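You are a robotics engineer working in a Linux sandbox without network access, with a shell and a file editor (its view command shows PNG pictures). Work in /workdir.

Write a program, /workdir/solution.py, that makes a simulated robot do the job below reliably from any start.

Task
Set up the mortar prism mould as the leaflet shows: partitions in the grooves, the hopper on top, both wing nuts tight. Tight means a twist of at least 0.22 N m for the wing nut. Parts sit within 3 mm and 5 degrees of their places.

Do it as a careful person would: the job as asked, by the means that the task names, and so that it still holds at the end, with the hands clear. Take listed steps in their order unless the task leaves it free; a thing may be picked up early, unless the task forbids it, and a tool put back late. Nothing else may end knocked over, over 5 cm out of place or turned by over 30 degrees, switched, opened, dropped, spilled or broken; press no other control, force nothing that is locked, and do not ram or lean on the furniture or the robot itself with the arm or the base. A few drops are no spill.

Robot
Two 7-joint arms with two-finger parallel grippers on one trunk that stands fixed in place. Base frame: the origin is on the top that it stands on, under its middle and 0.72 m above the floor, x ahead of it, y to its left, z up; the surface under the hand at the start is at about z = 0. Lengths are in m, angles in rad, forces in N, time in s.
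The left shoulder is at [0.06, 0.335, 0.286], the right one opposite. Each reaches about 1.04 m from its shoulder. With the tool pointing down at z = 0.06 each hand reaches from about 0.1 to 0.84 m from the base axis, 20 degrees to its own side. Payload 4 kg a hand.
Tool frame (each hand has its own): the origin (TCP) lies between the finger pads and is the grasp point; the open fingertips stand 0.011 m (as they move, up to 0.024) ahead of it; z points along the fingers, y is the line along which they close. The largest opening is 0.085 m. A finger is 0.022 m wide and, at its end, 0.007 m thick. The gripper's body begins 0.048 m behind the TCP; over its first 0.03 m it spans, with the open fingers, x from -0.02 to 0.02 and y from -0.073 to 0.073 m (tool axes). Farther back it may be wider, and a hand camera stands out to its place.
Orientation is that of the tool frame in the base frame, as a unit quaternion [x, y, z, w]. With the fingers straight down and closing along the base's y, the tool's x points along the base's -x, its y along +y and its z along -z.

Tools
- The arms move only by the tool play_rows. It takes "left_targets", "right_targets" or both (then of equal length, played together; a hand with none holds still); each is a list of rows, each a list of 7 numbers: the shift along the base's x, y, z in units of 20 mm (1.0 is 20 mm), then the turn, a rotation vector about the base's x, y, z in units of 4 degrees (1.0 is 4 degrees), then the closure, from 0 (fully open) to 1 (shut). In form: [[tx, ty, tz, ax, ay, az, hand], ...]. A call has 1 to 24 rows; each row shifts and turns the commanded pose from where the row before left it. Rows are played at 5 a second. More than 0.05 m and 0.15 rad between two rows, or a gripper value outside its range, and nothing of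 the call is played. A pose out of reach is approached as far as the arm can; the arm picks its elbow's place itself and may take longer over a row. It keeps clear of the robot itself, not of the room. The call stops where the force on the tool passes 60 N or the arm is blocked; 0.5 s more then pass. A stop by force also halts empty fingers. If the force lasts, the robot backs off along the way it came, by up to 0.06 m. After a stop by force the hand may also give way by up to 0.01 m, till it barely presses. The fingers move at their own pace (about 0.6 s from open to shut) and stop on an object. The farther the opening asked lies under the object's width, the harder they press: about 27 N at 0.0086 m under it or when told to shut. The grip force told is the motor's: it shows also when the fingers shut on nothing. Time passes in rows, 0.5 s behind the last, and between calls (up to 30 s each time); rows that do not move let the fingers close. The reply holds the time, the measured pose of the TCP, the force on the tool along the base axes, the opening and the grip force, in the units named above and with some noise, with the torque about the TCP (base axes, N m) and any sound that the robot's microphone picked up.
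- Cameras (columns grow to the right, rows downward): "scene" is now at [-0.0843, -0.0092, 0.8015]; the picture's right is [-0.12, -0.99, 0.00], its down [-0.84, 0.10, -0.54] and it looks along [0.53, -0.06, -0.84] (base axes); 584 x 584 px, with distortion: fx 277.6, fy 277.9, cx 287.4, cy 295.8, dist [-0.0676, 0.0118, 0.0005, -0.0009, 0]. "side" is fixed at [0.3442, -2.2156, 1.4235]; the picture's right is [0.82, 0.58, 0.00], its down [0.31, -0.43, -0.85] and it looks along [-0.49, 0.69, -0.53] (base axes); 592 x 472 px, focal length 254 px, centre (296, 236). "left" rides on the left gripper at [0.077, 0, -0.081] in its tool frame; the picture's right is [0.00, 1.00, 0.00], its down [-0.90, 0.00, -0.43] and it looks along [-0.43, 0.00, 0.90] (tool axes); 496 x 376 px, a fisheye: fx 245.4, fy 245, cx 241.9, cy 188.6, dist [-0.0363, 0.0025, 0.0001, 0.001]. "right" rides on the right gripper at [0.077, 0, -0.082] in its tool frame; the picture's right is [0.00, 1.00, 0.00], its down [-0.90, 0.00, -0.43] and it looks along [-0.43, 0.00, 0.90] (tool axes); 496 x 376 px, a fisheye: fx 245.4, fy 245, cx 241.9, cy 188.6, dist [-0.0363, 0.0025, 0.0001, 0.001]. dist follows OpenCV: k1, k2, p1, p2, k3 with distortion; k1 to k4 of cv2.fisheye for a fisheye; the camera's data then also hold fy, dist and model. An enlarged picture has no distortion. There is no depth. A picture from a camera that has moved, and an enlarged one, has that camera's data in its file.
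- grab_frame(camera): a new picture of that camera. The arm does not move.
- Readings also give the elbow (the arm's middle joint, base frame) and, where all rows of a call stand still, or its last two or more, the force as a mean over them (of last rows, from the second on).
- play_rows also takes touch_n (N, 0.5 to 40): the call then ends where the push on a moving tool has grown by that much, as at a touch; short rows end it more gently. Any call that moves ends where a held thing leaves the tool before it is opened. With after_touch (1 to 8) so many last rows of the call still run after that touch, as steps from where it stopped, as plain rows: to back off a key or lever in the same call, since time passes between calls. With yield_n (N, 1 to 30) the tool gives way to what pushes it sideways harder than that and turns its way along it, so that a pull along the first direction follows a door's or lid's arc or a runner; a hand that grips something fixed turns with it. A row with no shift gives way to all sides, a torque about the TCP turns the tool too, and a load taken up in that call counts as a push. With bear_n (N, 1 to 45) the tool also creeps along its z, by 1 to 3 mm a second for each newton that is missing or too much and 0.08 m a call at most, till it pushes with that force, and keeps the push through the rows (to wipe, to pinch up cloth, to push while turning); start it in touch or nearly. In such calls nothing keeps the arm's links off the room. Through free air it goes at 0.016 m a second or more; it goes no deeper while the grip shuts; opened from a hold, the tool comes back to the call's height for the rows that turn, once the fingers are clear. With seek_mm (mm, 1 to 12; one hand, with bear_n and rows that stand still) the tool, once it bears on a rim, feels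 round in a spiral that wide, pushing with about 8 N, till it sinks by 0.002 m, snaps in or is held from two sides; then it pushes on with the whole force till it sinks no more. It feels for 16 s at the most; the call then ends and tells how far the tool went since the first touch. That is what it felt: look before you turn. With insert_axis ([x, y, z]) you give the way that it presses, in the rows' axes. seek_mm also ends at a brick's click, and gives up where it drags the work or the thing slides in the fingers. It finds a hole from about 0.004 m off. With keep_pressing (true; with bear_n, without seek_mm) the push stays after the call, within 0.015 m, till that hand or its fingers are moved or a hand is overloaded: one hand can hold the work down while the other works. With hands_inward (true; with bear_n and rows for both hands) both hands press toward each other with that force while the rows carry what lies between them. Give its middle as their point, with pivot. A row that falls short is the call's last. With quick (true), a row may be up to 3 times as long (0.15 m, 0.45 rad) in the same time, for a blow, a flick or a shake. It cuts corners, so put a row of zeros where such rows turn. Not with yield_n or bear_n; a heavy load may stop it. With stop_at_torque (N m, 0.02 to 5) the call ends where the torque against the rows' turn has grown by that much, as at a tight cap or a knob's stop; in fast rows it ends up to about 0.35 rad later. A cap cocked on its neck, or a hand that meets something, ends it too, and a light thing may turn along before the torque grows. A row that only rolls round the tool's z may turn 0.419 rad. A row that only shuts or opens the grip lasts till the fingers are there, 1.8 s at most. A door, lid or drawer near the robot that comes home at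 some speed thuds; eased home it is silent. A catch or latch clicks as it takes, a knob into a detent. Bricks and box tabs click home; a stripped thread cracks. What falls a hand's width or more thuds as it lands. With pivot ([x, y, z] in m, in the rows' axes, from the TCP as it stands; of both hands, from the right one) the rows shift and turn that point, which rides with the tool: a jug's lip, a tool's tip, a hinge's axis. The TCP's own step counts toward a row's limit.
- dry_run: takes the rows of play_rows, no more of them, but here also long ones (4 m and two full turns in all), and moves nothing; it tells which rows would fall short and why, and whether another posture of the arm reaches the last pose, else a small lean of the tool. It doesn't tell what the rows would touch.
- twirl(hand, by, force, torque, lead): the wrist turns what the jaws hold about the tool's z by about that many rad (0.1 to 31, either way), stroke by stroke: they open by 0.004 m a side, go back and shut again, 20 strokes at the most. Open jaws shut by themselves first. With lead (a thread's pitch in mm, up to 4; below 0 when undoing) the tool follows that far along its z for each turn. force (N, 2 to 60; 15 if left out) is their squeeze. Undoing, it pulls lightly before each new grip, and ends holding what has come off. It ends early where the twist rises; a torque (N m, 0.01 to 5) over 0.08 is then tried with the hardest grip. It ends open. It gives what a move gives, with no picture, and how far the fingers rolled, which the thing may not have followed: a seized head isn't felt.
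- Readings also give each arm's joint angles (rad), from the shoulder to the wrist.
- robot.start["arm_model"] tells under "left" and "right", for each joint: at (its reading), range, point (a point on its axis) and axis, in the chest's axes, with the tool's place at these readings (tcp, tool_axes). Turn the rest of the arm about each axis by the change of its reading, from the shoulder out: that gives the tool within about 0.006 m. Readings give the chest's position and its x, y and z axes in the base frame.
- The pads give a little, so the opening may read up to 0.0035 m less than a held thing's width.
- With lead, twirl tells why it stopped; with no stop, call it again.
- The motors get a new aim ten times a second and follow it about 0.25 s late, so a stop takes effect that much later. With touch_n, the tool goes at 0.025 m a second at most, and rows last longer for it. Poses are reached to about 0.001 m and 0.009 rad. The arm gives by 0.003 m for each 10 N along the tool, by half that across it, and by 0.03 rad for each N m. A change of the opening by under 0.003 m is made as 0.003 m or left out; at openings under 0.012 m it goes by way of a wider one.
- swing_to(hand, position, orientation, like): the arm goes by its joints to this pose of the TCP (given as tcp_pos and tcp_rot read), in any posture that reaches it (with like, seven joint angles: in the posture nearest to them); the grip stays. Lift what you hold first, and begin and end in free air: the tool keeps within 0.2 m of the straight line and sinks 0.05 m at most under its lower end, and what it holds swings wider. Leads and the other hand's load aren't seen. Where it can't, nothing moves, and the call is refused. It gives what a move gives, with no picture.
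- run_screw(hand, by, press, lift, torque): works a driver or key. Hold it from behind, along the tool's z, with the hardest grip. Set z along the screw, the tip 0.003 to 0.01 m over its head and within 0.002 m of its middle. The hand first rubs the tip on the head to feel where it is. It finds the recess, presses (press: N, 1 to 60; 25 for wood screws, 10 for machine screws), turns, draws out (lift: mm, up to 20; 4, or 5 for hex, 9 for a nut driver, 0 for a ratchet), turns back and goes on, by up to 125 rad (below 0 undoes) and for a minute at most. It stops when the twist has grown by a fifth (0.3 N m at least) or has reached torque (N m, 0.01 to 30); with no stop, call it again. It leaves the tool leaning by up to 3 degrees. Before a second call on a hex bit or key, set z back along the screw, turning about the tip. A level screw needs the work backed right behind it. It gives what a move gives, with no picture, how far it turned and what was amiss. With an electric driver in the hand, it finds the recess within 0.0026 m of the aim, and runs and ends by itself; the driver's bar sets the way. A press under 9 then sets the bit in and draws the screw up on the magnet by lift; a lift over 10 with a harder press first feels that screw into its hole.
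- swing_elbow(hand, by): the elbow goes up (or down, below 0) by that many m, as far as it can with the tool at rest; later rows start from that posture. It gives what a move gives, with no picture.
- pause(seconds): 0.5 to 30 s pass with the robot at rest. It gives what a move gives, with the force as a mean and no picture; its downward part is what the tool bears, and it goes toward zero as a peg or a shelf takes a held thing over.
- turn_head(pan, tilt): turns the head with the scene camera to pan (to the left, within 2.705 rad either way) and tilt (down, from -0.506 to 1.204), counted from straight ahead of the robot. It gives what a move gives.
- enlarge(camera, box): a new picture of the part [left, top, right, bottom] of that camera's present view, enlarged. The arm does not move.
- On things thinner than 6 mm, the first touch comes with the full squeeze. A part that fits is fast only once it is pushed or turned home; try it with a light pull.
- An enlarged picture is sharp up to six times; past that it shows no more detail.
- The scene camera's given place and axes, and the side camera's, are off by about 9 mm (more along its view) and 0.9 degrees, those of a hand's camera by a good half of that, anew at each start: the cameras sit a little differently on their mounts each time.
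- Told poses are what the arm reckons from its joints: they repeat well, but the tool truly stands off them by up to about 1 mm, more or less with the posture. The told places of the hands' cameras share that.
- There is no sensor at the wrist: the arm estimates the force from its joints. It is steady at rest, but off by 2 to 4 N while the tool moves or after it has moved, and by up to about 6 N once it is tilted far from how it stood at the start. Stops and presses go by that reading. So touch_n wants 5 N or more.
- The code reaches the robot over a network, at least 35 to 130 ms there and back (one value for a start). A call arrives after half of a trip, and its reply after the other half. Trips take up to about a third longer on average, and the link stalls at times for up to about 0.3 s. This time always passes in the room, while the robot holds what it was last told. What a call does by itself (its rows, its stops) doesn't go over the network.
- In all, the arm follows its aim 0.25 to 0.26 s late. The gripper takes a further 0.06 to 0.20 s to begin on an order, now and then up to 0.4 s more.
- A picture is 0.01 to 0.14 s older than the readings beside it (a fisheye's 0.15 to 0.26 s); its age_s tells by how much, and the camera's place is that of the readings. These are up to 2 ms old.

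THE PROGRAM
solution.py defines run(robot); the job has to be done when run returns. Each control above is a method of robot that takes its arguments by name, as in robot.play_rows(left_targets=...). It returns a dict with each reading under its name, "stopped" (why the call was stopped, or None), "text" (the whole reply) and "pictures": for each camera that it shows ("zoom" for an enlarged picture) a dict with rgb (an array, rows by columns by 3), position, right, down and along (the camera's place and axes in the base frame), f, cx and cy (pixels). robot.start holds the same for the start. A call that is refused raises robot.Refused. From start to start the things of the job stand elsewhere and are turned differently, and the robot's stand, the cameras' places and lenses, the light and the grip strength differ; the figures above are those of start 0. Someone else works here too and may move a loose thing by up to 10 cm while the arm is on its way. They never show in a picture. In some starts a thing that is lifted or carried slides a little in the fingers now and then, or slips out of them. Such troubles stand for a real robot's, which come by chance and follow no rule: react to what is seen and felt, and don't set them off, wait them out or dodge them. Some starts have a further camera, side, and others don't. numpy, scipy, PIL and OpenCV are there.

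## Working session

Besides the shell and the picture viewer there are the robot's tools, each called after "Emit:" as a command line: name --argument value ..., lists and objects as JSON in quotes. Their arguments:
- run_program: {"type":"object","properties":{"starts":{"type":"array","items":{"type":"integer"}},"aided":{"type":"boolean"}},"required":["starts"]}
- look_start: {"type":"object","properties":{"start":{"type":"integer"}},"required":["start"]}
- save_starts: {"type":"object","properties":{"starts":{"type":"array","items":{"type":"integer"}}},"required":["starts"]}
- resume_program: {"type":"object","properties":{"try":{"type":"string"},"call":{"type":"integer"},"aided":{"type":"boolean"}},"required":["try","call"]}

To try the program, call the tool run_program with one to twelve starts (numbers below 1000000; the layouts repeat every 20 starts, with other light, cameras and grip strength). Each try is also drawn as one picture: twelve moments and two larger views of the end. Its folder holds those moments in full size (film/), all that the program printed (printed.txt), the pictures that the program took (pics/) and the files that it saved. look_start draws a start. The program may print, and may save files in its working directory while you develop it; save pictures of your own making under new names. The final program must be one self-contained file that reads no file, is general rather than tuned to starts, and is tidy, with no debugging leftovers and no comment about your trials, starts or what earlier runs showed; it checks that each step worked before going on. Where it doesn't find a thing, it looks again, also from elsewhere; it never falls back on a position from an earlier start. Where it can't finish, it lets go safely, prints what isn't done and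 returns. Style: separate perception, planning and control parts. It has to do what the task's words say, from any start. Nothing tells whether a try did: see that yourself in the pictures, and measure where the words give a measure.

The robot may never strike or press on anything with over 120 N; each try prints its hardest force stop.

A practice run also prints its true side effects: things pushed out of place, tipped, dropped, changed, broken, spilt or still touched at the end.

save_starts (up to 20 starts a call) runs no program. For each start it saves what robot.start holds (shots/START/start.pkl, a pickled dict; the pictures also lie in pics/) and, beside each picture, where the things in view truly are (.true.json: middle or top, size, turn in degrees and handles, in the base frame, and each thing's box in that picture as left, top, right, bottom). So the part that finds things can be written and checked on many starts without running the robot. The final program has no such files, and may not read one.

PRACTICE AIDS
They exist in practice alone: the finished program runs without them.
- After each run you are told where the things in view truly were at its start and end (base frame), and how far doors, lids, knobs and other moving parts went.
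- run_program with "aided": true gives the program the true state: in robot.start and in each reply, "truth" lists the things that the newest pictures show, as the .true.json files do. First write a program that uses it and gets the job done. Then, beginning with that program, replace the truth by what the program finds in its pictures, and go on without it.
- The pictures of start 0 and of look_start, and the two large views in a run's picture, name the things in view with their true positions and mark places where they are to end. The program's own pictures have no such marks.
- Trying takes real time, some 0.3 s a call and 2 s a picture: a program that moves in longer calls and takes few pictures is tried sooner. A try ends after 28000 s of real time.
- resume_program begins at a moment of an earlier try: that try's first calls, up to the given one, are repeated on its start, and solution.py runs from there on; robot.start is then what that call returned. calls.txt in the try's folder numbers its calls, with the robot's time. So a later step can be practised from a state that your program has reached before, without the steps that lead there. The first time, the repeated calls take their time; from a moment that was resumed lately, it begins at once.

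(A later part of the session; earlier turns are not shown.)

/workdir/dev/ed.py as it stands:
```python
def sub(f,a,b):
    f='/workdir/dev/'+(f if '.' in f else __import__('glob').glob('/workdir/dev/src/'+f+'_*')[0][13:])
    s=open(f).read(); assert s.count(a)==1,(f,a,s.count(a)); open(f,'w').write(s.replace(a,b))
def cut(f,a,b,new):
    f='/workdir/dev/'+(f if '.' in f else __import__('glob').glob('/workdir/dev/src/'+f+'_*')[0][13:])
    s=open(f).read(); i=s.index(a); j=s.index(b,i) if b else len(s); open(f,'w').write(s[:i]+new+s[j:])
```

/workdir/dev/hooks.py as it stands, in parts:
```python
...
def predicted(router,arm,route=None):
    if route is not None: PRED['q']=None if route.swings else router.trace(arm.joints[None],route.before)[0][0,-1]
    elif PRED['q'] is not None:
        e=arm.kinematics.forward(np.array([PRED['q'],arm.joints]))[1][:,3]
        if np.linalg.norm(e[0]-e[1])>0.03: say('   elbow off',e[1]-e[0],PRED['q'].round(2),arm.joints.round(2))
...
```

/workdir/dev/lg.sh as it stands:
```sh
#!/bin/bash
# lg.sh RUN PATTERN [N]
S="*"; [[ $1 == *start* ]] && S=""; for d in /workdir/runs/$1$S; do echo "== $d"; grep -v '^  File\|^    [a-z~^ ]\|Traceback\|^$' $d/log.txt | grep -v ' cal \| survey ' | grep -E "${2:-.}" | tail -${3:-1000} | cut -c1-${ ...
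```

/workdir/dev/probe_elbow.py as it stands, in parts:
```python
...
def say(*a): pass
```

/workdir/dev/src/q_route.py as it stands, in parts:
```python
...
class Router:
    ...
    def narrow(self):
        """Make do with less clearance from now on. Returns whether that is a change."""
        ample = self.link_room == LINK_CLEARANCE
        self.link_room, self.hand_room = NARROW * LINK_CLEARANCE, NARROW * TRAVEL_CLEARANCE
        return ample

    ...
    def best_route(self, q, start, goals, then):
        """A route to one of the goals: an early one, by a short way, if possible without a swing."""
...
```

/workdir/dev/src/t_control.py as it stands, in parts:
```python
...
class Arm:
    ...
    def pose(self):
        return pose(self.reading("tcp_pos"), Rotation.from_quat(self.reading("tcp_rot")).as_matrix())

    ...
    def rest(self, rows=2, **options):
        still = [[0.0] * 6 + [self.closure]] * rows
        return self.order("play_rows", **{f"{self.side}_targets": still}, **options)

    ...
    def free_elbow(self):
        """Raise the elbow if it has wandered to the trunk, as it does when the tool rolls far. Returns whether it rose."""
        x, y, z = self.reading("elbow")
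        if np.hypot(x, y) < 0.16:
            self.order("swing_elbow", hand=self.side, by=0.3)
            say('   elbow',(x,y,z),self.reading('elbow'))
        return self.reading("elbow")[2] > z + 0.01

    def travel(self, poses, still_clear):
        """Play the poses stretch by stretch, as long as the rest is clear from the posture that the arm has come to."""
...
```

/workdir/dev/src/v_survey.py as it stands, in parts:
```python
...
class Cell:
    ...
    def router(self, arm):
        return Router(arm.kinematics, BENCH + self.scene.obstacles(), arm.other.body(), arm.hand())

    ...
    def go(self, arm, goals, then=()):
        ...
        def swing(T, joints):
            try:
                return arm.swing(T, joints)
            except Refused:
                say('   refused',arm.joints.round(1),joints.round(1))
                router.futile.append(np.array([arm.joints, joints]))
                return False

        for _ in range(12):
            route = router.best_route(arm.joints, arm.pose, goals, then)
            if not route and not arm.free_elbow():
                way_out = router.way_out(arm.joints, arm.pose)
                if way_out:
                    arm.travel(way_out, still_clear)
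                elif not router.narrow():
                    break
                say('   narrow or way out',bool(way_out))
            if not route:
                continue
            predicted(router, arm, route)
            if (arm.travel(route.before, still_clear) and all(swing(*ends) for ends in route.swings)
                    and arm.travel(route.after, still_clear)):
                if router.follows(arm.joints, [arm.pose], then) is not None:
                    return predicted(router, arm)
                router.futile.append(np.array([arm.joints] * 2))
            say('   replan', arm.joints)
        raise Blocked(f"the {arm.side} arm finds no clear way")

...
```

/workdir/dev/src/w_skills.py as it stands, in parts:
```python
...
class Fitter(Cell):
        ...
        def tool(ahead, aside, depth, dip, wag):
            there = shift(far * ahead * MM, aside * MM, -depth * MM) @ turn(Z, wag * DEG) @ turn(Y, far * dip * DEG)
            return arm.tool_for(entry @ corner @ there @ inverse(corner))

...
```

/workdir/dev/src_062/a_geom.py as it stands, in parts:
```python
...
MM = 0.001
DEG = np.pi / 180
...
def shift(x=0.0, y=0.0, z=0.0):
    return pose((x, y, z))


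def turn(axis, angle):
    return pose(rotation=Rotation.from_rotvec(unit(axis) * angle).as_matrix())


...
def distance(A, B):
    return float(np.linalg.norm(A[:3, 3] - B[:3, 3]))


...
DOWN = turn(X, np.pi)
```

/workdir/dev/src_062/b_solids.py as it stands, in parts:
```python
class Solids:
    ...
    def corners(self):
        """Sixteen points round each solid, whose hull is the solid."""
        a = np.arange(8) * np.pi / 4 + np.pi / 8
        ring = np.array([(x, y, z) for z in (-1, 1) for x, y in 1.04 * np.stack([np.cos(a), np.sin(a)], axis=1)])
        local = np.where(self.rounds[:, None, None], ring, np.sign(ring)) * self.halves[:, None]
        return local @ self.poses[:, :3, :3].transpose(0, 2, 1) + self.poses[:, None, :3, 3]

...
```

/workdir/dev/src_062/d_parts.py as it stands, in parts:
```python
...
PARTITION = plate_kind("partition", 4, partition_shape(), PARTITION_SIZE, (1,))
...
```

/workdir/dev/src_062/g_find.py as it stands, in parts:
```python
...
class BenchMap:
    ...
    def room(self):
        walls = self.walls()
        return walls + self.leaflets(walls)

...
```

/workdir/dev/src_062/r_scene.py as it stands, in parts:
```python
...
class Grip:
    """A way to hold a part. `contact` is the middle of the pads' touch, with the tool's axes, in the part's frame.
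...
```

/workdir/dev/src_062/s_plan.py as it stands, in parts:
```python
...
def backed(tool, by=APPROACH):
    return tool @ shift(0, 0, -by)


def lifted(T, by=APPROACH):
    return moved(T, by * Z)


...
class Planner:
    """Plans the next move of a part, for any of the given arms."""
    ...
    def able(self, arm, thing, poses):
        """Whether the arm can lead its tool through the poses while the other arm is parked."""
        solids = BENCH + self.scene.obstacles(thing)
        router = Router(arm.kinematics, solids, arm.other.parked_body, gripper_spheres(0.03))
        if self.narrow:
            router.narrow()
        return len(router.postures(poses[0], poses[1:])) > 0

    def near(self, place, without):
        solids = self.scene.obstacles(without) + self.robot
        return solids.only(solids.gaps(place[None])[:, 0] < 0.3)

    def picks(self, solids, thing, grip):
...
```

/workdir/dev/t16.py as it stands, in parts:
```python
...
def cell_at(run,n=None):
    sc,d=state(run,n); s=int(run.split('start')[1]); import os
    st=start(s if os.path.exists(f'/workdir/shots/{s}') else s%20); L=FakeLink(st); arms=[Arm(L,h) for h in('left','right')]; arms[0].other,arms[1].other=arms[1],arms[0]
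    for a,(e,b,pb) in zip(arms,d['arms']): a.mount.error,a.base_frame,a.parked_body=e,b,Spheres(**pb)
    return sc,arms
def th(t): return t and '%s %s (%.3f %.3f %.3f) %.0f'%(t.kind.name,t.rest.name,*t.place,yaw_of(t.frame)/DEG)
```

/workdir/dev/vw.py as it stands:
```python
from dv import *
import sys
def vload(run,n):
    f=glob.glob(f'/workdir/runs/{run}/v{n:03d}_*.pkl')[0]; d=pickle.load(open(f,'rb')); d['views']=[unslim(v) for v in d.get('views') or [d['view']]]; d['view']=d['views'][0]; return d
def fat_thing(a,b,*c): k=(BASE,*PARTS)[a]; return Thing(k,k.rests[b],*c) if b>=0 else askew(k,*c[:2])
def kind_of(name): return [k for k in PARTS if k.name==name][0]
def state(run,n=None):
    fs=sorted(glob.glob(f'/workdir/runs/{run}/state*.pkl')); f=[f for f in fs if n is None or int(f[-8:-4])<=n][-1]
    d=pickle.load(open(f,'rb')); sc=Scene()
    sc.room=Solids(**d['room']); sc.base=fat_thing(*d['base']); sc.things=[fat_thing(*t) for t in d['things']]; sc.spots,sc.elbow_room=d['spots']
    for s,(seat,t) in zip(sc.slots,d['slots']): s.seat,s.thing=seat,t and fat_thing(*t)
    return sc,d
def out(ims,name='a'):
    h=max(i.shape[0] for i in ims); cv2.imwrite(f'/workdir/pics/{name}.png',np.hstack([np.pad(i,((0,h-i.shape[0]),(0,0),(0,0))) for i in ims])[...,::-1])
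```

```bash
cd /workdir/dev; export OMP_NUM_THREADS=1; python3 - <<'E'
from ed import *
cut('v','''        for _ in range(12):
            route = router.best_route''','''            predicted(router, arm, route)''','''        def make_room():
            """Try what may open a route. Returns whether there was anything left to try."""
            if arm.free_elbow():
                return True
            way_out = router.way_out(arm.joints, arm.pose)
            say('   narrow or way out',bool(way_out))
            if way_out:
                arm.travel(way_out, still_clear)
            return bool(way_out) or router.narrow()

        for _ in range(12):
            route = router.best_route(arm.joints, arm.pose, goals, then)
            if not route and make_room():
                continue
            if not route:
                break
''')
E
./lg.sh 062_start158 'PLAN|SETB|TRUE| see |grasp|!|offer|taken' 200 190 | head -70; cat t7.py | head -30
```

```text
== /workdir/runs/062_start158
  77 p22 118s  see end plate upright (0.3387 0.2980 0.0249) -0 s0.94 was [ 0.1 -0.9  1.  -0.6  0.2  0.1]
  77 p22 118s PLAN left slot pitch-35 roll0 bite20 open30 c2.6
  82 p22 125s   grasp w=0.0141 40.4
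 109 p27 162s  see end plate upright (0.3385 0.3421 0.0246) -0 s0.95 was [ 1.  -0.2  0.9  0.2  0.1 -0.2]
 109 p27 162s PLAN left -> end plate upright (0.3335 0.1084 0.0320) -0 s1.00 pitch0 roll0 bite20 open30 c5.9
 114 p27 170s   grasp w=0.0141 39.5
 139 p31 205s  see end plate upright (0.3326 0.1093 0.0322) 0 s0.99 was [-0.9  1.   0.2  0.5  0.   0.5]
 139 p31 205s PLAN right slot pitch-35 roll-0 bite20 open30 c3.7
 144 p31 212s   grasp w=0.0141 40.0
 159 p33 236s   ! play_rows the right tool went since the first touch: [0.0013, 0.0007, 0.0002] stopped in row 2 (right hand): it sank and bears again, or is held from two sides; the command
 195 p42 274s   ! play_rows the right tool went since the first touch: [-0.0008, -0.0026, 0.0005] stopped in row 2 (right hand): it sank and bears again, or is held from two sides; the comma
 225 p48 312s  see partition flat (0.3380 0.5667 0.0058) 0 s0.87 was [ 0.6 -0.   0.1 -2.2  1.2  0.3]
 240 p50 340s  see partition flat (0.3371 0.5669 0.0053) -0 s0.93 was [-1.   0.2 -0.5  1.3 -1.9 -0.4]
 256 p52 370s  see partition flat (0.3375 0.5669 0.0053) 0 s0.85 was [ 0.5  0.   0.  -1.   2.   0.4]
 256 p52 370s PLAN left edges pitch0 roll5 bite4 open51 c10.9
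 271 p52 404s SETBACK Lost('the jaws do not close on the partition as planned')
 323 p68 465s   TRUE partition plate [0.338, 0.586, 0.005] 0.0 90 ('flat', array([1., 0., 1.]))
 331 p70 484s  see partition flat (0.3400 0.5862 0.0074) -0 s0.82 was [ 1.4  0.1  1.4  0.5  0.9 -0.3]
 347 p72 517s  see partition flat (0.3382 0.5865 0.0061) -0 s0.87 was [-1.7  0.3 -1.3 -0.5 -2.  -0. ]
 347 p72 517s PLAN left edges pitch0 roll7 bite4 open46 c11.4
 355 p72 529s SETBACK Lost('the jaws do not close on the partition as planned')
 423 p88 637s   TRUE partition plate [0.34, 0.604, 0.005] -1.0 90 ('flat', array([ 1., -0.,  3.]))
 432 p90 665s  see partition upright (0.3416 0.4071 0.0240) -1 s0.82 was [ 0.2 -0.  -0.2  0.5  0.2  0.1]
 432 p90 665s PLAN left slot pitch0 roll-1 bite20 open26 c1.2
 437 p90 676s   grasp w=0.0099 39.7
 469 p98 722s  see partition upright (0.3333 0.4968 0.0239) -2 s0.87 was [-1.   0.4 -1.   1.8  0.2  0.2]
 469 p98 722s PLAN left slot pitch0 roll-1 bite20 open26 c1.4
 474 p98 732s   grasp w=0.0099 39.4
 507 p106 783s  see None was partition upright (0.3447 0.5752 0.0394) -1 s0.51
 507 p106 783s SETBACK Lost('the partition is not where it was seen')
 563 p122 891s   TRUE partition plate [0.34, 0.604, 0.005] -1.0 90 ('askew', array([-0.,  0.,  0.]))
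 574 p124 919s  see partition upright (0.1528 0.4959 0.0194) -16 s0.85 was [-0.7 -1.9 -1.   1.  -0.1  0.2]
 574 p124 919s PLAN left slot pitch35 roll1 bite20 open26 c2.7
 579 p124 927s   grasp w=0.0099 40.2
 611 p132 976s  see partition flat (0.3411 0.6037 0.0062) -1 s0.90 was [ 1.4 -0.6  0.8  1.2  0.9  0.8]
 611 p132 976s SETBACK Lost('no part for this step can be found and taken')
 665 p148 1047s   TRUE partition plate [0.34, 0.604, 0.005] -1.0 90 ('flat', array([0., 0., 1.]))
 672 p150 1065s  see partition flat (0.3412 0.6038 0.0059) -1 s0.90 was [ 0.7 -0.3  0.3 -1.   0.7  0.6]
 672 p150 1065s SETBACK Lost('no part for this step can be found and taken')
 731 p166 1145s   TRUE partition plate [0.34, 0.604, 0.005] -1.0 90 ('askew', array([-1.,  1.,  2.]))
 739 p168 1170s  see partition flat (0.3412 0.6047 0.0057) -1 s0.77 was [ 1.9 -0.4 -1.4  1.2  2.4  0.8]
 739 p168 1170s SETBACK Lost('no part for this step can be found and taken')
 795 p184 1256s   TRUE partition plate [0.34, 0.604, 0.005] -1.0 90 ('flat', array([1., 1., 0.]))
 803 p186 1277s  see partition flat (0.3409 0.6039 0.0057) -1 s0.89 was [-0.5 -0.6  0.6 -4.8  0.7  0.5]
 803 p186 1277s SETBACK Lost('no part for this step can be found and taken')
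 857 p202 1348s   TRUE partition plate [0.34, 0.604, 0.005] -1.0 90 ('flat', array([0., 0., 1.]))
 864 p204 1366s  see partition flat (0.3408 0.6038 0.0059) -1 s0.88 was [ 0.6 -0.3  0.  -2.9  0.6  0.5]
 864 p204 1366s SETBACK Lost('no part for this step can be found and taken')
 923 p220 1445s   TRUE partition plate [0.34, 0.604, 0.005] -1.0 90 ('askew', array([-0.,  1.,  1.]))
 928 p221 1473s  see partition upright (0.3415 0.5882 0.0221) -1 s0.50 was [ -3.1  12.2 -18.9   1.6  -0.1  -0.4]
 939 p223 1494s  see None was partition upright (0.3415 0.5882 0.0221) -1 s0.50
 939 p223 1494s SETBACK Lost('the partition is not where it was seen')
 996 p239 1587s   TRUE partition plate [0.34, 0.604, 0.005] -1.0 90 ('askew', array([ 3., -1.,  2.]))
1004 p241 1607s  see partition flat (0.3412 0.6040 0.0058) -1 s0.90 was [-1.6  0.5 -0.9  2.6  1.1 -0.7]
1004 p241 1607s SETBACK Lost('no part for this step can be found and taken')
1054 p257 1664s   TRUE partition plate [0.34, 0.604, 0.005] -1.0 90 ('flat', array([0., 0., 0.]))
1061 p259 1683s  see partition flat (0.3412 0.6038 0.0059) -1 s0.90 was [ 0.9 -0.4  0.6 -0.8  1.5  0.8]
1061 p259 1683s SETBACK Lost('no part for this step can be found and taken')
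1116 p275 1748s   TRUE partition plate [0.34, 0.604, 0.005] -1.0 90 ('flat', array([ 0.,  0., -0.]))
1124 p277 1774s  see partition flat (0.3409 0.6040 0.0057) -1 s0.91 was [ 0.9 -0.4  1.1  1.3  1.2  0.5]
1124 p277 1774s SETBACK Lost('no part for this step can be found and taken')
1179 p293 1855s   TRUE partition plate [0.34, 0.604, 0.005] -1.0 90 ('askew', array([ 3., -0.,  2.]))
1187 p295 1878s  see partition flat (0.3411 0.6040 0.0056) -1 s0.88 was [-1.9  0.3 -1.8  0.9  1.3 -0.3]
1187 p295 1878s SETBACK Lost('no part for this step can be found and taken')
from dv import *
from t2 import FakeLink
import sys,os
def cell(s):
    d=survey(s); st=start(s); L=FakeLink(st); arms=[Arm(L,h) for h in('left','right')]; arms[0].other,arms[1].other=arms[1],arms[0]
    sc=Scene(); sc.base=Thing(BASE,BASE.rests[0],d['base']); vs=d['views'][2:]
    f=f'/tmp/scene{s}.pkl'
    if not os.path.exists(f):
        m=BenchMap(vs); sc.room=m.room().grown(0.005); th=find_parts(vs,sc.base,sc.fixed(),sc.wanted(),[])
        sp=m.elbow_room(union(t.solids for t in th if t.kind in(HOPPER,SLEEVE,NUT)))
        pickle.dump((sc.room.__dict__,[(PARTS.index(t.kind),*((t.kind.rests.index(t.rest),t.frame) if t.rest in t.kind.rests else (-1,t.pose)),t.score,t.ground) for t in th],sp),open(f,'wb'))
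    r,th,sp=pickle.load(open(f,'rb')); sc.room=Solids(**r); sc.things=[Thing(PARTS[a],PARTS[a].rests[b],*c) if b>=0 else askew(PARTS[a],*c[:2]) for a,b,*c in th]; sc.spots,sc.elbow_room=sp
    for a,sg in zip(arms,(1,-1)):
        T=flat_pose(sc.base.place[0],sc.base.place[1]+sg*.4,.3,0)@DOWN
        q=Router(a.kinematics,sc.room,Spheres([(9,9,9)],0),gripper_spheres(.085)).postures(T)[0]
        c,r,_=link_spheres(a.kinematics,q[None]); a.parked_body=Spheres(c[0],r)+gripper_spheres(.085).at(T)
    return sc,arms
def desc(p):
    if not p.grip: return 'SHOVE %s %s lean%.0f c%.1f'%(p.arm.side,((p.place.tool-p.pick.tool)[:2,3]*1e3).round(),tilt_of(p.pick.tool@DOWN)/DEG,p.cost)
    g=p.grip; pit=np.arcsin(g.contact[0,2])/DEG; roll=np.arcsin(p.pick.tool[2,1])/DEG
    return ('PINCH%.0f '%(g.width*1e3))*isinstance(g,Pinch)+('st(%.2f,%.2f)'%tuple(p.result.place[:2]) if p.result else '')+'%s%s'%(p.thing.kind.name[0],p.arm.side[0].upper())+(' p%.0f'%pit)*int(abs(pit)>1)+(' r%.0f'%roll)*int(abs(roll)>4)+(' b')*int(g.bite in(.014,.01) and p.thing.kind is not NUT)+(' x')*int(abs(g.contact[0,3])>.001)+(' c%.1f'%p.cost)*int(p.cost>(7 if p.result else 4))
if __name__=='__main__':
  for s in map(int,sys.argv[1:]):
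    sc,arms=cell(s); P=Planner(sc,arms); out=[]; t0=time.time()
    for t in list(sc.things):
        if t.kind in (SLEEVE,NUT) and not Planner(sc.when_due(t.kind),arms).graspable(t,2.5):
            p=Planner(sc,arms).next_move([t],arms,True); out.append('early '+(desc(p) if p else 'NONE'))
            if p: sc.replace(t,p.result)
    for kind in PARTS:
        while sc.vacant(kind) and len(out)<22:
```

```bash
cd /workdir/dev; cat src/d_parts.py | sed -n 1,161p
```

```text
# ======================================================================
# The parts of the kit
# ======================================================================

BASE_HALF, BASE_TOP = (0.100, 0.145), 0.012
PIN_X, PIN_Y, PIN_TOP = 0.050, 0.087, 0.0263
STUD_Y, STUD_TOP, COLLAR_TOP = 0.128, 0.095, 0.0512
PLATE_HEIGHT = 0.040
END_PLATE_SIZE, PARTITION_SIZE = np.array([(0.180, 0.014, PLATE_HEIGHT), (0.166, 0.010, PLATE_HEIGHT)])
LEAFLET_LEAN, RACK_HEIGHT = 22 * DEG, 0.015
GROOVES, GROOVE_WIDTH, GROOVE_DEPTH = (-0.075, -0.025, 0.025, 0.075), 0.0114, 0.0036
HOPPER_HEIGHT, EAR_THICKNESS = 0.028, 0.006
SLEEVE_HEIGHT, SLEEVE_RADIUS = 0.026, 0.011
HUB_HEIGHT, HUB_RADIUS, NUT_HEIGHT, NUT_SPAN = 0.013, 0.009, 0.025, 0.042
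SLEEVE_TOP = BASE_TOP + PLATE_HEIGHT + EAR_THICKNESS + SLEEVE_HEIGHT
LEDGES = 0.005, BASE_TOP + PLATE_HEIGHT + EAR_THICKNESS, BASE_TOP + PLATE_HEIGHT + HOPPER_HEIGHT
NUT_TRAVEL, PITCH = 7 * MM, 1.25 * MM
WING_THICKNESS = 0.0044
WING = [(0.009, 0.003), (0.0138, 0.0043), (0.021, 0.015), (0.0205, 0.023), (0.0155, 0.025), (0.009, 0.0135)]


def base_shape():
    """The base plate. Origin: on the table under its middle; the studs lie along y."""
    hx, hy = BASE_HALF
    shape = Shape(box(-hx, hx, -hy, hy, 0, BASE_TOP - 0.5 * MM))
    shape.rectangle(-hx + 0.6 * MM, hx - 0.6 * MM, -hy + 0.6 * MM, hy - 0.6 * MM, BASE_TOP, 5 * MM, 0.4)
    for b in (-1, 1):
        y = b * STUD_Y
        shape.solids += cylinder(0, y, 0.008, 0, COLLAR_TOP) + cylinder(0, y, 0.004, 0, STUD_TOP - MM)
        shape.circle(0, y, 0.0031, STUD_TOP, 12)
        shape.circle(0, y, 0.008, COLLAR_TOP, 24)
        shape.shaft(0, y, 0.004, COLLAR_TOP, STUD_TOP, 12)
        shape.shaft(0, y, 0.008, BASE_TOP, COLLAR_TOP, 6, 0.5)
        for a in (-1, 1):
            shape.solids += cylinder(a * PIN_X, b * PIN_Y, 0.003, 0, PIN_TOP - 2 * MM)
            shape.circle(a * PIN_X, b * PIN_Y, 0.0017, PIN_TOP, 12)
            shape.circle(a * 0.085, b * 0.130, 0.00335, 0.0145, 16)
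            shape.hole(a * 0.085, b * 0.130, 0.0016, 0.0145, 8)
    return shape


def end_plate_shape():
    """An end plate. Origin: its middle; x runs along it, z up, and the grooves face +y."""
    hx, hy, hz = END_PLATE_SIZE / 2
    corners = [(-hx, hy), (-hx, -hy), (hx, -hy), (hx, hy)]
    solids = box(-hx, hx, -hy, hy - GROOVE_DEPTH, -hz, hz)
    for x in GROOVES[::-1]:
        a, b = x + GROOVE_WIDTH / 2, x - GROOVE_WIDTH / 2
        solids += box(corners[-1][0], a, 0, hy, -hz, hz)
        corners += [(a, hy), (a, hy - GROOVE_DEPTH), (b, hy - GROOVE_DEPTH), (b, hy)]
    shape = Shape(solids + box(corners[-1][0], -hx, 0, hy, -hz, hz))
    for z in (-hz, hz):
        shape.outline([(x, y, z) for x, y in corners], 2.5 * MM)
        for x in (-PIN_X, PIN_X):
            shape.hole(x, 0, 0.0034, z, 20)
    for x, y in corners:
        shape.line((x, y, -hz), (x, y, hz), 5 * MM, 0.6)
    return shape


def partition_shape():
    """A partition, with bevelled edges. Origin: its middle; x runs along it, z up."""
    half, bevel = PARTITION_SIZE / 2, MM
    shape = Shape(Solids([np.eye(4)], [half - bevel / 2], [False]))
    for i, a, b in itertools.product(range(3), (-1, 1), (-1, 1)):
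        along, u, v = np.roll(np.eye(3), -i, axis=0) * [[1], [a], [b]]
        middle, end = (u + v) * (half - bevel / 2), along * (half - bevel)
        shape.line(middle - end, middle + end, min(end.sum() / 8, 3 * MM), 1.0, unit(u + v), (u - v) * bevel / 2)
    return shape


def hopper_shape():
    """The hopper. Origin: the middle of its underside; the ears lie along x."""
    top, ear = HOPPER_HEIGHT, EAR_THICKNESS
    shape = Shape(union(box(a * 0.080, a * 0.086, -0.076, 0.076, 0, top)
                        + box(-0.086, 0.086, a * 0.070, a * 0.076, 0, top)
                        + box(-0.086, 0.086, a * 0.022, a * 0.028, 0, top)
                        + box(a * 0.086, a * 0.142, -0.014, 0.014, 0, ear) for a in (-1, 1)))
    shape.rectangle(-0.086, 0.086, -0.076, 0.076, top - 0.3 * MM, 5 * MM)
    for y0, y1 in ((-0.070, -0.028), (-0.022, 0.022), (0.028, 0.070)):
        shape.rectangle(0.080, -0.080, y0, y1, top - 0.3 * MM, 5 * MM)
    for a in (-1, 1):
        for b in (-1, 1):
            shape.line((a * 0.086, b * 0.0138, ear), (a * 0.142, b * 0.0138, ear))
        shape.line((a * 0.1418, -0.014, ear), (a * 0.1418, 0.014, ear))
        shape.hole(a * STUD_Y, 0, 0.005, ear, 20)
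    return shape


def sleeve_shape():
    """A sleeve. Origin: its middle; z is its axis."""
    half = SLEEVE_HEIGHT / 2
    shape = Shape(cylinder(0, 0, SLEEVE_RADIUS, -half, half))
    for z in (-half, half):
        shape.circle(0, 0, SLEEVE_RADIUS - 0.1 * MM, z, 40)
        shape.hole(0, 0, 0.0056, z, 20, 0.5)
    shape.shaft(0, 0, SLEEVE_RADIUS, -half, half, 10)
    return shape


def nut_shape():
    """A wing nut. Origin: the middle of its underside; z is its axis, the wings lie along x."""
    wing = (box(-0.0035, 0.0035, -0.0022, 0.0022, -0.0095, 0.0095).at(shift(0.0145, 0, 0.014) @ turn(Y, 0.54))
            + box(0.016, 0.0205, -0.0022, 0.0022, 0.015, 0.023))
    shape = Shape(cylinder(0, 0, HUB_RADIUS, 0, HUB_HEIGHT) + wing + wing.at(turn(Z, np.pi)))
    for z in (0, HUB_HEIGHT):
        shape.circle(0, 0, HUB_RADIUS - 0.25 * MM, z, 32)
        shape.hole(0, 0, 0.0047, z, 20, 0.7)
    shape.shaft(0, 0, HUB_RADIUS, 0, HUB_HEIGHT, 6)
    for a, y in itertools.product((-1, 1), (-0.0017, 0.0017)):
        for (x0, z0), (x1, z1) in zip(WING, WING[1:]):
            shape.line((a * x0, y, z0), (a * x1, y, z1), 1.5 * MM, 0.7)
    return shape


class Rest:
    """One way in which a part lies on the bench.

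    `lay` is the part's pose in a level frame at `height`; the look repeats after the yaw `period`;
    `play` is how far it may be off this way of lying: in height, and in tilt about x and y.
    """

    def __init__(self, name, shape, lay, height, period, play):
        self.name, self.lay, self.height, self.period, self.play = name, lay, height, period, play
        self.shape = Group([(shape, lay)])
        self.lowest = -self.shape.points[:, 2].min()


class Kind:
    """A kind of part: how many there are, its colour, its shape and the ways it can lie."""

    def __init__(self, name, count, colour, shape, rests):
        self.name, self.count, self.colour, self.shape = name, count, colour, shape
        self.rests = [Rest(label, shape, *details) for label, *details in rests]
        self.spheres = covering_spheres(shape.solids, 0.01)


def plate_kind(name, count, shape, size, faces):
    """`faces` are the quarter turns that lay the plate on a face that looks different."""
    rests = [("upright", np.eye(4), PLATE_HEIGHT / 2 + 3 * MM, len(faces) * np.pi, (5 * MM, 0.02, 0.002))]
    rests += [("flat", turn(X, face * np.pi / 2), size[1] / 2 + MM, np.pi, (4 * MM, 0.08, 0.03)) for face in faces]
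    return Kind(name, count, None, shape, rests)


LEVEL = (0.3 * MM, 0.003, 0.003)
ON_SIDE = turn(X, np.pi / 2)
BASE = Kind("base", 1, "red", base_shape(), [("upright", np.eye(4), 0, np.pi, (0.1 * MM, 1e-4, 1e-4))])
END_PLATE = plate_kind("end plate", 2, end_plate_shape(), END_PLATE_SIZE, (1, -1))
PARTITION = plate_kind("partition", 4, partition_shape(), PARTITION_SIZE, (1,))
HOPPER = Kind("hopper", 1, "green", hopper_shape(), [("upright", np.eye(4), 0, np.pi, (2 * MM, 0.02, 0.01))])
SLEEVE = Kind("sleeve", 2, "black", sleeve_shape(), [
    ("upright", np.eye(4), SLEEVE_HEIGHT / 2, 0, LEVEL), ("lying", ON_SIDE, SLEEVE_RADIUS, np.pi, LEVEL)])
NUT = Kind("wing nut", 2, "gold", nut_shape(), [
    ("upright", shift(0, 0, -0.01), 0.01, np.pi, LEVEL),
    *[("lying", turn(Y, roll) @ ON_SIDE @ shift(0, 0, -0.011), HUB_RADIUS, 2 * np.pi, (0.3 * MM, 0.003, 0.15))
      for roll in (0, -0.3, 0.3)],
    ("on its wings", turn(X, 2.09) @ shift(0, 0, -0.011), 0.0088, 2 * np.pi, (0.5 * MM, 0.03, 0.01))])
THICKNESS = {END_PLATE: END_PLATE_SIZE[1], PARTITION: PARTITION_SIZE[1]}
PARTS, SMALL_PARTS = (END_PLATE, PARTITION, HOPPER, SLEEVE, NUT), (SLEEVE, NUT)
```

```bash
cd /workdir/dev; export OMP_NUM_THREADS=1; python3 - <<'E'
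from t16 import *
sc,arms=cell_at('062_start158',230)
t=[t for t in sc.things if t.rest.name!='upright' and t.kind is PARTITION][0]; print(th(t),t.pose[:3].round(3))
P=Planner(sc,arms[:1]); solids=P.near(t.place,t)
print([th(x) for x in sc.things if distance(x.frame,t.frame)<0.2])
print(sc.room.corners().min(axis=1).round(3),sc.room.corners().max(axis=1).round(3))
import collections
half_thick=0.005; half_wide=0.02
for roll in (0,3,-3,6,-6,10,-10):
  for bite in (8.5,7,6):
    r=roll*DEG; sine,cosine=abs(np.sin(r)),np.cos(r); res=[]
    for pitch in (0,-12,12):
        contact=(turn(X,-np.pi/2)@shift(0.016)@DOWN@turn(X,r)@turn(Y,pitch*DEG)@shift(0,0,half_wide*sine-half_thick*cosine+bite*MM/2))
        g=Grip(contact,bite*MM,2*(half_wide*cosine+half_thick*sine),0)
        for st in P.picks(solids,t,g):
            ab=[]
            for P.narrow in (False,True): ab.append(int(P.able(arms[0],t,[backed(st.tool),st.tool,lifted(st.tool)])))
            P.narrow=False
            res.append('p%d y%.2f c%.1f %s'%(pitch,st.tool[1,2],st.cost,ab))
    print(roll,bite,res)
E
```

```text
partition flat (0.337 0.567 0.006) -0 [[ 1.    -0.007 -0.001  0.337]
 [-0.001 -0.023 -1.     0.567]
 [ 0.007  1.    -0.023  0.006]]
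['partition upright (0.334 0.496 0.026) -3', 'partition upright (0.342 0.408 0.022) -1', 'partition flat (0.337 0.567 0.006) -0', 'partition upright (0.152 0.498 0.019) -17']
[[ 0.733 -2.013 -0.105]
 [-2.002  0.637 -0.105]
 [ 0.544 -0.748 -0.018]
 [ 0.646 -0.746 -0.005]
 [ 0.545 -0.061 -0.018]
 [ 0.647 -0.061 -0.005]] [[ 1.761  2.002  2.005]
 [ 2.012  1.665  2.005]
 [ 0.703 -0.435  0.285]
 [ 0.761 -0.434  0.285]
 [ 0.699  0.385  0.285]
 [ 0.757  0.385  0.285]]
0 8.5 ['p0 y0.02 c0.0 [1, 1]', 'p0 y0.02 c0.0 [1, 1]']
0 7 ['p0 y0.02 c0.0 [1, 1]', 'p0 y0.02 c0.0 [1, 1]']
0 6 ['p0 y0.02 c0.0 [1, 1]', 'p0 y0.02 c0.0 [1, 1]', 'p-12 y0.02 c0.0 [1, 1]', 'p-12 y0.02 c0.0 [1, 1]', 'p12 y0.02 c0.0 [1, 1]', 'p12 y0.02 c0.0 [1, 1]']
3 8.5 []
3 7 ['p0 y-0.03 c0.8 [0, 0]']
3 6 ['p0 y0.08 c0.0 [1, 1]', 'p0 y-0.03 c0.8 [0, 0]']
-3 8.5 []
-3 7 ['p0 y-0.03 c0.8 [0, 0]']
-3 6 ['p0 y-0.03 c0.8 [0, 0]', 'p0 y0.08 c0.8 [1, 1]']
6 8.5 []
6 7 []
6 6 []
-6 8.5 []
-6 7 []
-6 6 []
10 8.5 []
10 7 []
10 6 []
-10 8.5 []
-10 7 []
-10 6 []
```

```bash
cd /workdir/dev; cat src/h_parts.py
```

```text
def colour_share(views, colour, points):
    """For a two-dimensional array of points, the share of the views that show a colour there."""
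    votes = np.zeros((*points.shape[:2], 2))
    for view in views:
        layers = np.dstack([getattr(view.colours, colour) & view.clear, view.clear]).astype(np.float32)
        steepness = (view.eye[2] - points[..., 2]) / np.linalg.norm(points - view.eye, axis=2)
        votes += steepness[..., None] ** 4 * sample(layers, view.project(points))
    return (votes[..., 0] / (votes[..., 1] + 0.02)).astype(np.float32)


class ColourSlice:
    """A slice through the room at some height over the ground, with each cell's share of a colour.

    The views agree only where a surface of that colour truly lies at that height.
    """

    STEP = 0.002

    def __init__(self, views, colour, height, base, solids):
        xs, ys = np.arange(-0.05, 0.8, self.STEP), np.arange(-0.8, 0.8, self.STEP)
        self.cells = np.stack(np.broadcast_arrays(xs[:, None], ys[None], height), axis=2)
        self.cells[..., 2] += ground_at(base, self.cells)
        self.share, self.base, self.solids = colour_share(views, colour, self.cells), base, solids

    def vacant(self, point):
        return within_reach(point) and self.solids.gaps(point[None] - 0.006 * Z).min() > 3 * MM

    def bars(self, length, width, least=0.35):
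        """Level frames of the bars of about that size, with x along them, the clearest first."""
        size = int(np.hypot(*self.share.shape))
        middle = np.array(self.share.shape[::-1]) / 2
        along, across = round(length / self.STEP) | 1, round(width / self.STEP) | 1
        flank, end = across // 2 + 4, along // 2 + 6
        peaks = []
        for angle in np.arange(0, 180, 3.0):
            M = cv2.getRotationMatrix2D(tuple(middle), angle, 1.0)
            M[:, 2] += size / 2 - middle
            turned = cv2.warpAffine(self.share, M, (size, size))
            strip, cap = cv2.blur(turned, (3, along)), cv2.blur(turned, (across, 5))
            score = (cv2.blur(turned, (across, along))
                     - 0.5 * (np.roll(strip, flank, axis=1) + np.roll(strip, -flank, axis=1))
                     - 0.1 * (np.roll(cap, end, axis=0) + np.roll(cap, -end, axis=0)))
            back = cv2.invertAffineTransform(M)
            for row, column in np.argwhere((score > least) & (score >= cv2.dilate(score, disc(3)))):
                y, x = back @ (column, row, 1) * self.STEP + self.cells[0, 0, [1, 0]]
                peaks.append((score[row, column], x, y, np.arctan2(back[0, 1], back[1, 1])))
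        frames, taken = [], Solids()
        spine = np.linspace(-0.45, 0.45, 31)[:, None] * length * X
        for _, x, y, yaw in sorted(peaks, reverse=True):
            frame = flat_pose(x, y, self.cells[0, 0, 2] + ground_at(self.base, (x, y, 0)), yaw)
            if self.vacant(frame[:3, 3]) and taken.gaps(apply(frame, spine)).min(initial=1) > 4 * MM:
                frames.append(frame)
                taken += box(-length / 2, length / 2, -width / 2, width / 2, -1, 1).at(frame)
        return frames


def nearest_views(views, place, count=4):
    """The views that show a place from nearest."""
    showing = [view for view in views if view.sees(place[None])[0]]
    return sorted(showing, key=lambda view: np.linalg.norm(view.eye - place))[:count]


def steel_at_top(views, plate):
    """The share of steel along the long and the short sides of a plate's top face: just inside, and just outside."""
    hx, hy, hz = np.abs(plate.rest.shape.points).max(axis=0)
    xs, ys = np.linspace(4 * MM - hx, hx - 4 * MM, 40), np.linspace(2.5 * MM - hy, hy - 2.5 * MM, 40)
    sides = [lattice(xs[::2], [-hy - out, hy + out], [hz]) for out in (-2 * MM, 2.5 * MM)]
    ends = [lattice([-hx - out, hx + out], ys[::2], [hz]) for out in (-3 * MM, 4 * MM)]
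    return colour_share(views, "steel", apply(plate.frame, sides + ends)).mean(axis=1)


def still_there(views, plate):
    """Whether steel shows where the top face of a level plate was seen before."""
    return plate.rest.name != "askew" and steel_at_top(nearest_views(views, plate.place), plate)[0] > 0.45


def plate_guesses(frame, lying, ground):
    """Every way in which a plate could make a bar at that frame."""
    return [Thing(kind, rest, flat_pose(*frame[:2, 3], ground + rest.height, yaw_of(frame) + yaw), 0, ground)
            for kind in (PARTITION, END_PLATE) for rest in kind.rests if rest.name == lying
            for yaw in np.arange(0, rest.period - 1, np.pi)]


def find_level_plates(views, base, fixed):
    groups, plates = [], []
    for lying, height, width in (("upright", PLATE_HEIGHT + 2.5 * MM, 0.009), ("flat", 0.012, 0.037)):
        bars = ColourSlice(views, "steel", height, base, fixed).bars(0.166, width)
        groups += [plate_guesses(frame, lying, ground_at(base, frame[:3, 3])) for frame in bars]
    for rivals in groups:
        others = fixed + union(other[0].solids for other in groups if other is not rivals)
        near = nearest_views(views, rivals[0].place)
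        fits = [rival.fitted(near, 0.006, others) for rival in rivals]
        for fit in fits:
            fit.score = (fit.score + steel_at_top(near, fit) @ (0.5, -0.5, 0.5, -0.5)) / 2
        plates.append(max(fits, key=lambda fit: fit.score))
    return plates


def best_fit(views, rivals, reach, others):
    """Fit the likelier of the silhouette matches to the edges, and keep the best by both measures."""
    rivals = sorted(rivals, key=lambda rival: -rival.score)
    rivals = [rival for rival in rivals[:5] if rival.score > rivals[0].score - 0.12]
    fits = [rival.fitted(views, reach, others) for rival in rivals]
    for fit, rival in zip(fits, rivals):
        fit.score = (2 * fit.score + rival.score) / 3
    return max(fits, key=lambda fit: fit.score, default=None)


def find_coloured(views, kind, base, others, ground=None):
    """The hoppers, sleeves or nuts that at least two views agree on; on the bench or base plate, or at a given height."""
    sightings = [poses for view in views for poses in find_by_colour(view, kind, ground, base) if poses[0].score > 0.5]
    sightings = [poses for poses in sightings if others.gaps(poses[0].place[None] + 0.01 * Z).min() > 3 * MM]
    sightings.sort(key=lambda poses: -poses[0].score)
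    size, found = np.abs(kind.shape.points[:, :2]).max(), []
    while sightings and len(found) < kind.count + 3:
        first = sightings[0][0]
        agreeing = [poses for poses in sightings if distance(poses[0].frame, first.frame) < 0.4 * size + 0.007]
        sightings = [poses for poses in sightings if distance(poses[0].frame, first.frame) > size + 0.007]
        if len(agreeing) > 1:
            rivals = [thing for poses in agreeing[:2] for thing in poses[:3]]
            found.append(best_fit(nearest_views(views, first.place), rivals, 0.003 + 0.03 * size, others))
    return found


def apart(things):
    """The things without those that are poorer sightings of another."""
    return [thing for thing in things
            if not any(other.score > thing.score and distance(other.frame, thing.frame) < 0.018 for other in things)]


def find_parts(views, base, fixed, wanted, mishaps, unmoved):
    """The loose parts. Of look-alikes, those near the base plate are taken to be its own."""

    def likeliest(found):
        def merit(thing):
            return thing.score - max(distance(thing.frame, base.frame) - 0.5, 0)

        found = sorted((thing for thing in found if merit(thing) > 0.48), key=merit, reverse=True)
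        return [thing for kind in PARTS for thing in [t for t in found if t.kind is kind][:wanted[kind] + 1]]

    plates = wanted[END_PLATE] + wanted[PARTITION]
    things = likeliest(find_plates(views, base, fixed, plates, mishaps, unmoved)) if plates else []
    for kind in (HOPPER, SLEEVE, NUT):
        others = fixed + union(thing.solids for thing in things)
        found = find_coloured(views, kind, base, others) if wanted[kind] else []
        if kind is HOPPER and wanted[kind] and mishaps and all(thing.score < SURE for thing in found):
            found += filter(None, [find_fallen_hopper(views, others)])
        if kind in SMALL_PARTS and mishaps and sum(thing.score > SURE for thing in found) < wanted[kind]:
            found = apart(found + [thing for ground in LEDGES for thing in find_coloured(views, kind, base, others, ground)
                                   if on_ledge(views, thing, base, others)])
        things += likeliest(found)[:wanted[kind]]
    return things


def recognise_plate(views, thing, others):
    """A plate as close views show it. It may be of the other kind, lean, or have been pushed along."""
    def best_of(rivals):
        fits = [rival.fitted(views, 0.01, others).fitted(views, 0.003, others) for rival in rivals]
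        return max(fits, key=lambda fit: fit.score + 0.03 * (fit.kind is thing.kind) - 0.08 * (fit.rest.name == "askew"))

    def level(plate):
        return plate_guesses(plate.frame, "upright" if abs(plate.pose[2, 2]) > 0.7 else "flat", plate.ground)

    def in_any_way(plate):
        turns = (PARTITION, np.eye(4)), (END_PLATE, np.eye(4)), (END_PLATE, HALF_TURN)
        found = best_of([plate] + level(plate))
        if found.score < CERTAIN or found.rest.name == "askew":
            found = best_of([found] + [askew(kind, found.pose @ S @ turn(X, lean * DEG)) for kind, S in turns for lean in (0, -15, 15)])
        return best_of([found] + level(found)) if found.rest.name == "askew" else found

    found = in_any_way(thing)
    if found.score < CERTAIN:
        pushed = best_of(Thing(thing.kind, thing.rest, thing.frame @ shift(along * MM), 0, thing.ground) for along in range(-60, 61, 12))
        found = max(found, in_any_way(pushed), key=lambda fit: fit.score - distance(fit.frame, thing.frame))
    return found


def recognise(views, thing, others):
    """A thing as close views show it, or None if it is not about where it was."""
    kind, frame = thing.kind, thing.frame
    if kind in THICKNESS:
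        found = recognise_plate(views, thing, others)
    elif kind is HOPPER:
        found = thing.fitted(views, 0.01, others).fitted(views, 0.003, others)
    else:
        near = [poses for poses in find_by_colour(views[-1], kind, thing.ground) if distance(poses[0].frame, frame) < 0.03]
        rivals = min(near, key=lambda poses: distance(poses[0].frame, frame), default=[])
        fits = filter(None, [best_fit(views, rivals, 0.002, others), thing.fitted(views, 0.004, others)])
        found = max((fit.fitted(views, 0.001, others) for fit in fits), key=lambda fit: fit.score)
    return found if found.score > 0.5 else None


def fit_held(views, kind, guess, tool, others, jolted=False):
    """The fit of a part in the jaws, where it may have slid down or swung between the pads.

    A partition is seen edge on, which tells little of its swing; unless jolted, it is taken to be as it was grasped.
    """
    across = tool[:3, 1]
    level = unit(np.cross(across, Z))
    pads = pose(guess[:3, 3], np.c_[level, across, np.cross(level, across)])
    in_pads = inverse(pads) @ guess
    shape = Group([(kind.shape, in_pads)])
    swings = jolted or kind is not PARTITION
    sideways = 3 * MM if jolted or kind in (END_PLATE, HOPPER) else MM
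    sigma = [sideways, MM, 4 * MM, 0.012, 0.1 if swings else 0.002, 0.05 if kind is NUT else 0.012]
    starts = [lifted(pads, -sunk * MM) for sunk in (0, 4, 8, 12)]
    if kind is NUT and tilt_of(guess) < 0.2:
        starts += [start @ turn(Z, yaw * DEG) for start in starts for yaw in (-22, 22)]
        sigma[5] = 0.3
    fits = [fit_shape(views, shape, start, sigma, 0.002, others, prior=pads) for start in starts]
    if jolted or swings and max(fit.support for fit in fits) < 0.75:
        starts = [lifted(pads, -sunk * MM) @ turn(Y, angle * DEG) for angle in (-5, 5, -10, 10, -15, 15) for sunk in (-4, 0, 5)]
        fits += [fit_shape(views, shape, start, sigma, 0.003, others, prior=pads) for start in starts]
    best = max(fits, key=lambda fit: fit.support * min(fit.count / (0.7 * fits[0].count + 1), 1) - 4 * distance(fit.pose, pads))
    best = fit_shape(views, shape, best.pose, sigma, 0.0015, others, prior=pads)
    best.pose = best.pose @ in_pads
    return best


def fit_offered(view, kind, guess, others):
    """The fit of a plate that the other hand holds out by its edges; it may have slid or rolled there."""
    sigma = [5 * MM, 4 * MM, 3 * MM, 0.15, 0.03, 0.06]
    starts = [lifted(guess, -sunk * MM) @ turn(X, roll * DEG) for sunk in (0, 5) for roll in (0, -15, 15, -30, 30)]
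    fits = [fit_shape([view], kind.shape, start, sigma, 0.004, others, prior=guess) for start in starts]
    return max(fits, key=lambda fit: fit.support - 0.2 * angle_between(fit.pose, guess))


def fit_mould(views, scene, guess, kind):
    """The frame of the base plate, by what shows of that which guides a kind of part: the grooves, or the pins and studs."""
    sigma = [MM, MM, 0.5 * MM, 0.002, 0.002, 0.005]
    shape = scene.mould() if kind is PARTITION else BASE.shape
    screens = union(thing.solids for thing in scene.assembled()[1:] if kind is not PARTITION)
    fit = fit_shape(views, shape, guess, sigma, 0.002, screens.at(guess @ inverse(scene.base.frame)))
    return fit.pose if fit.support > 0.4 else guess


def misfit(kind, part, seat):
    """How far a part is from its seat: in place, and in turn. A nut may be anywhere along its thread."""
    if kind is NUT:
        seat = lifted(seat, np.clip(part[2, 3] - seat[2, 3], -NUT_TRAVEL, 0))
    if kind in SMALL_PARTS:
        return distance(part, seat), min(tilt_of(part), np.pi - tilt_of(part))
    return distance(part, seat), min(angle_between(part @ S, seat) for S in symmetries(kind, flips=True))


def find_seated(views, scene, frame, slot, guesses):
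    """The part that sits right in a slot, or None; and its pose for these views' arm, whose `frame` of the base plate is given."""
    kind = slot.kind
    frame = fit_mould([view.hiding(kind.shape.solids.at(guesses[0])) for view in views], scene, frame, kind)
    back, others = scene.base.frame @ inverse(frame), scene.mould().solids.at(frame)
    sigma = [1.5 * MM, 1.5 * MM, MM, 0.01, 0.01, 0.2 if kind is NUT else 0.01]
    fit = max((fit_shape(views, kind.shape, guess, sigma, 0.003, others) for guess in guesses), key=lambda fit: fit.support)
    thing = standing(kind, back @ fit.pose)
    off, turned = misfit(kind, thing.pose, scene.seat(slot))
    say('  seated?', kind.name, round(fit.support, 2), fit.count)
    return thing if fit.support > 0.65 and off < 3.5 * MM and turned < 3 * DEG else None, fit.pose
```

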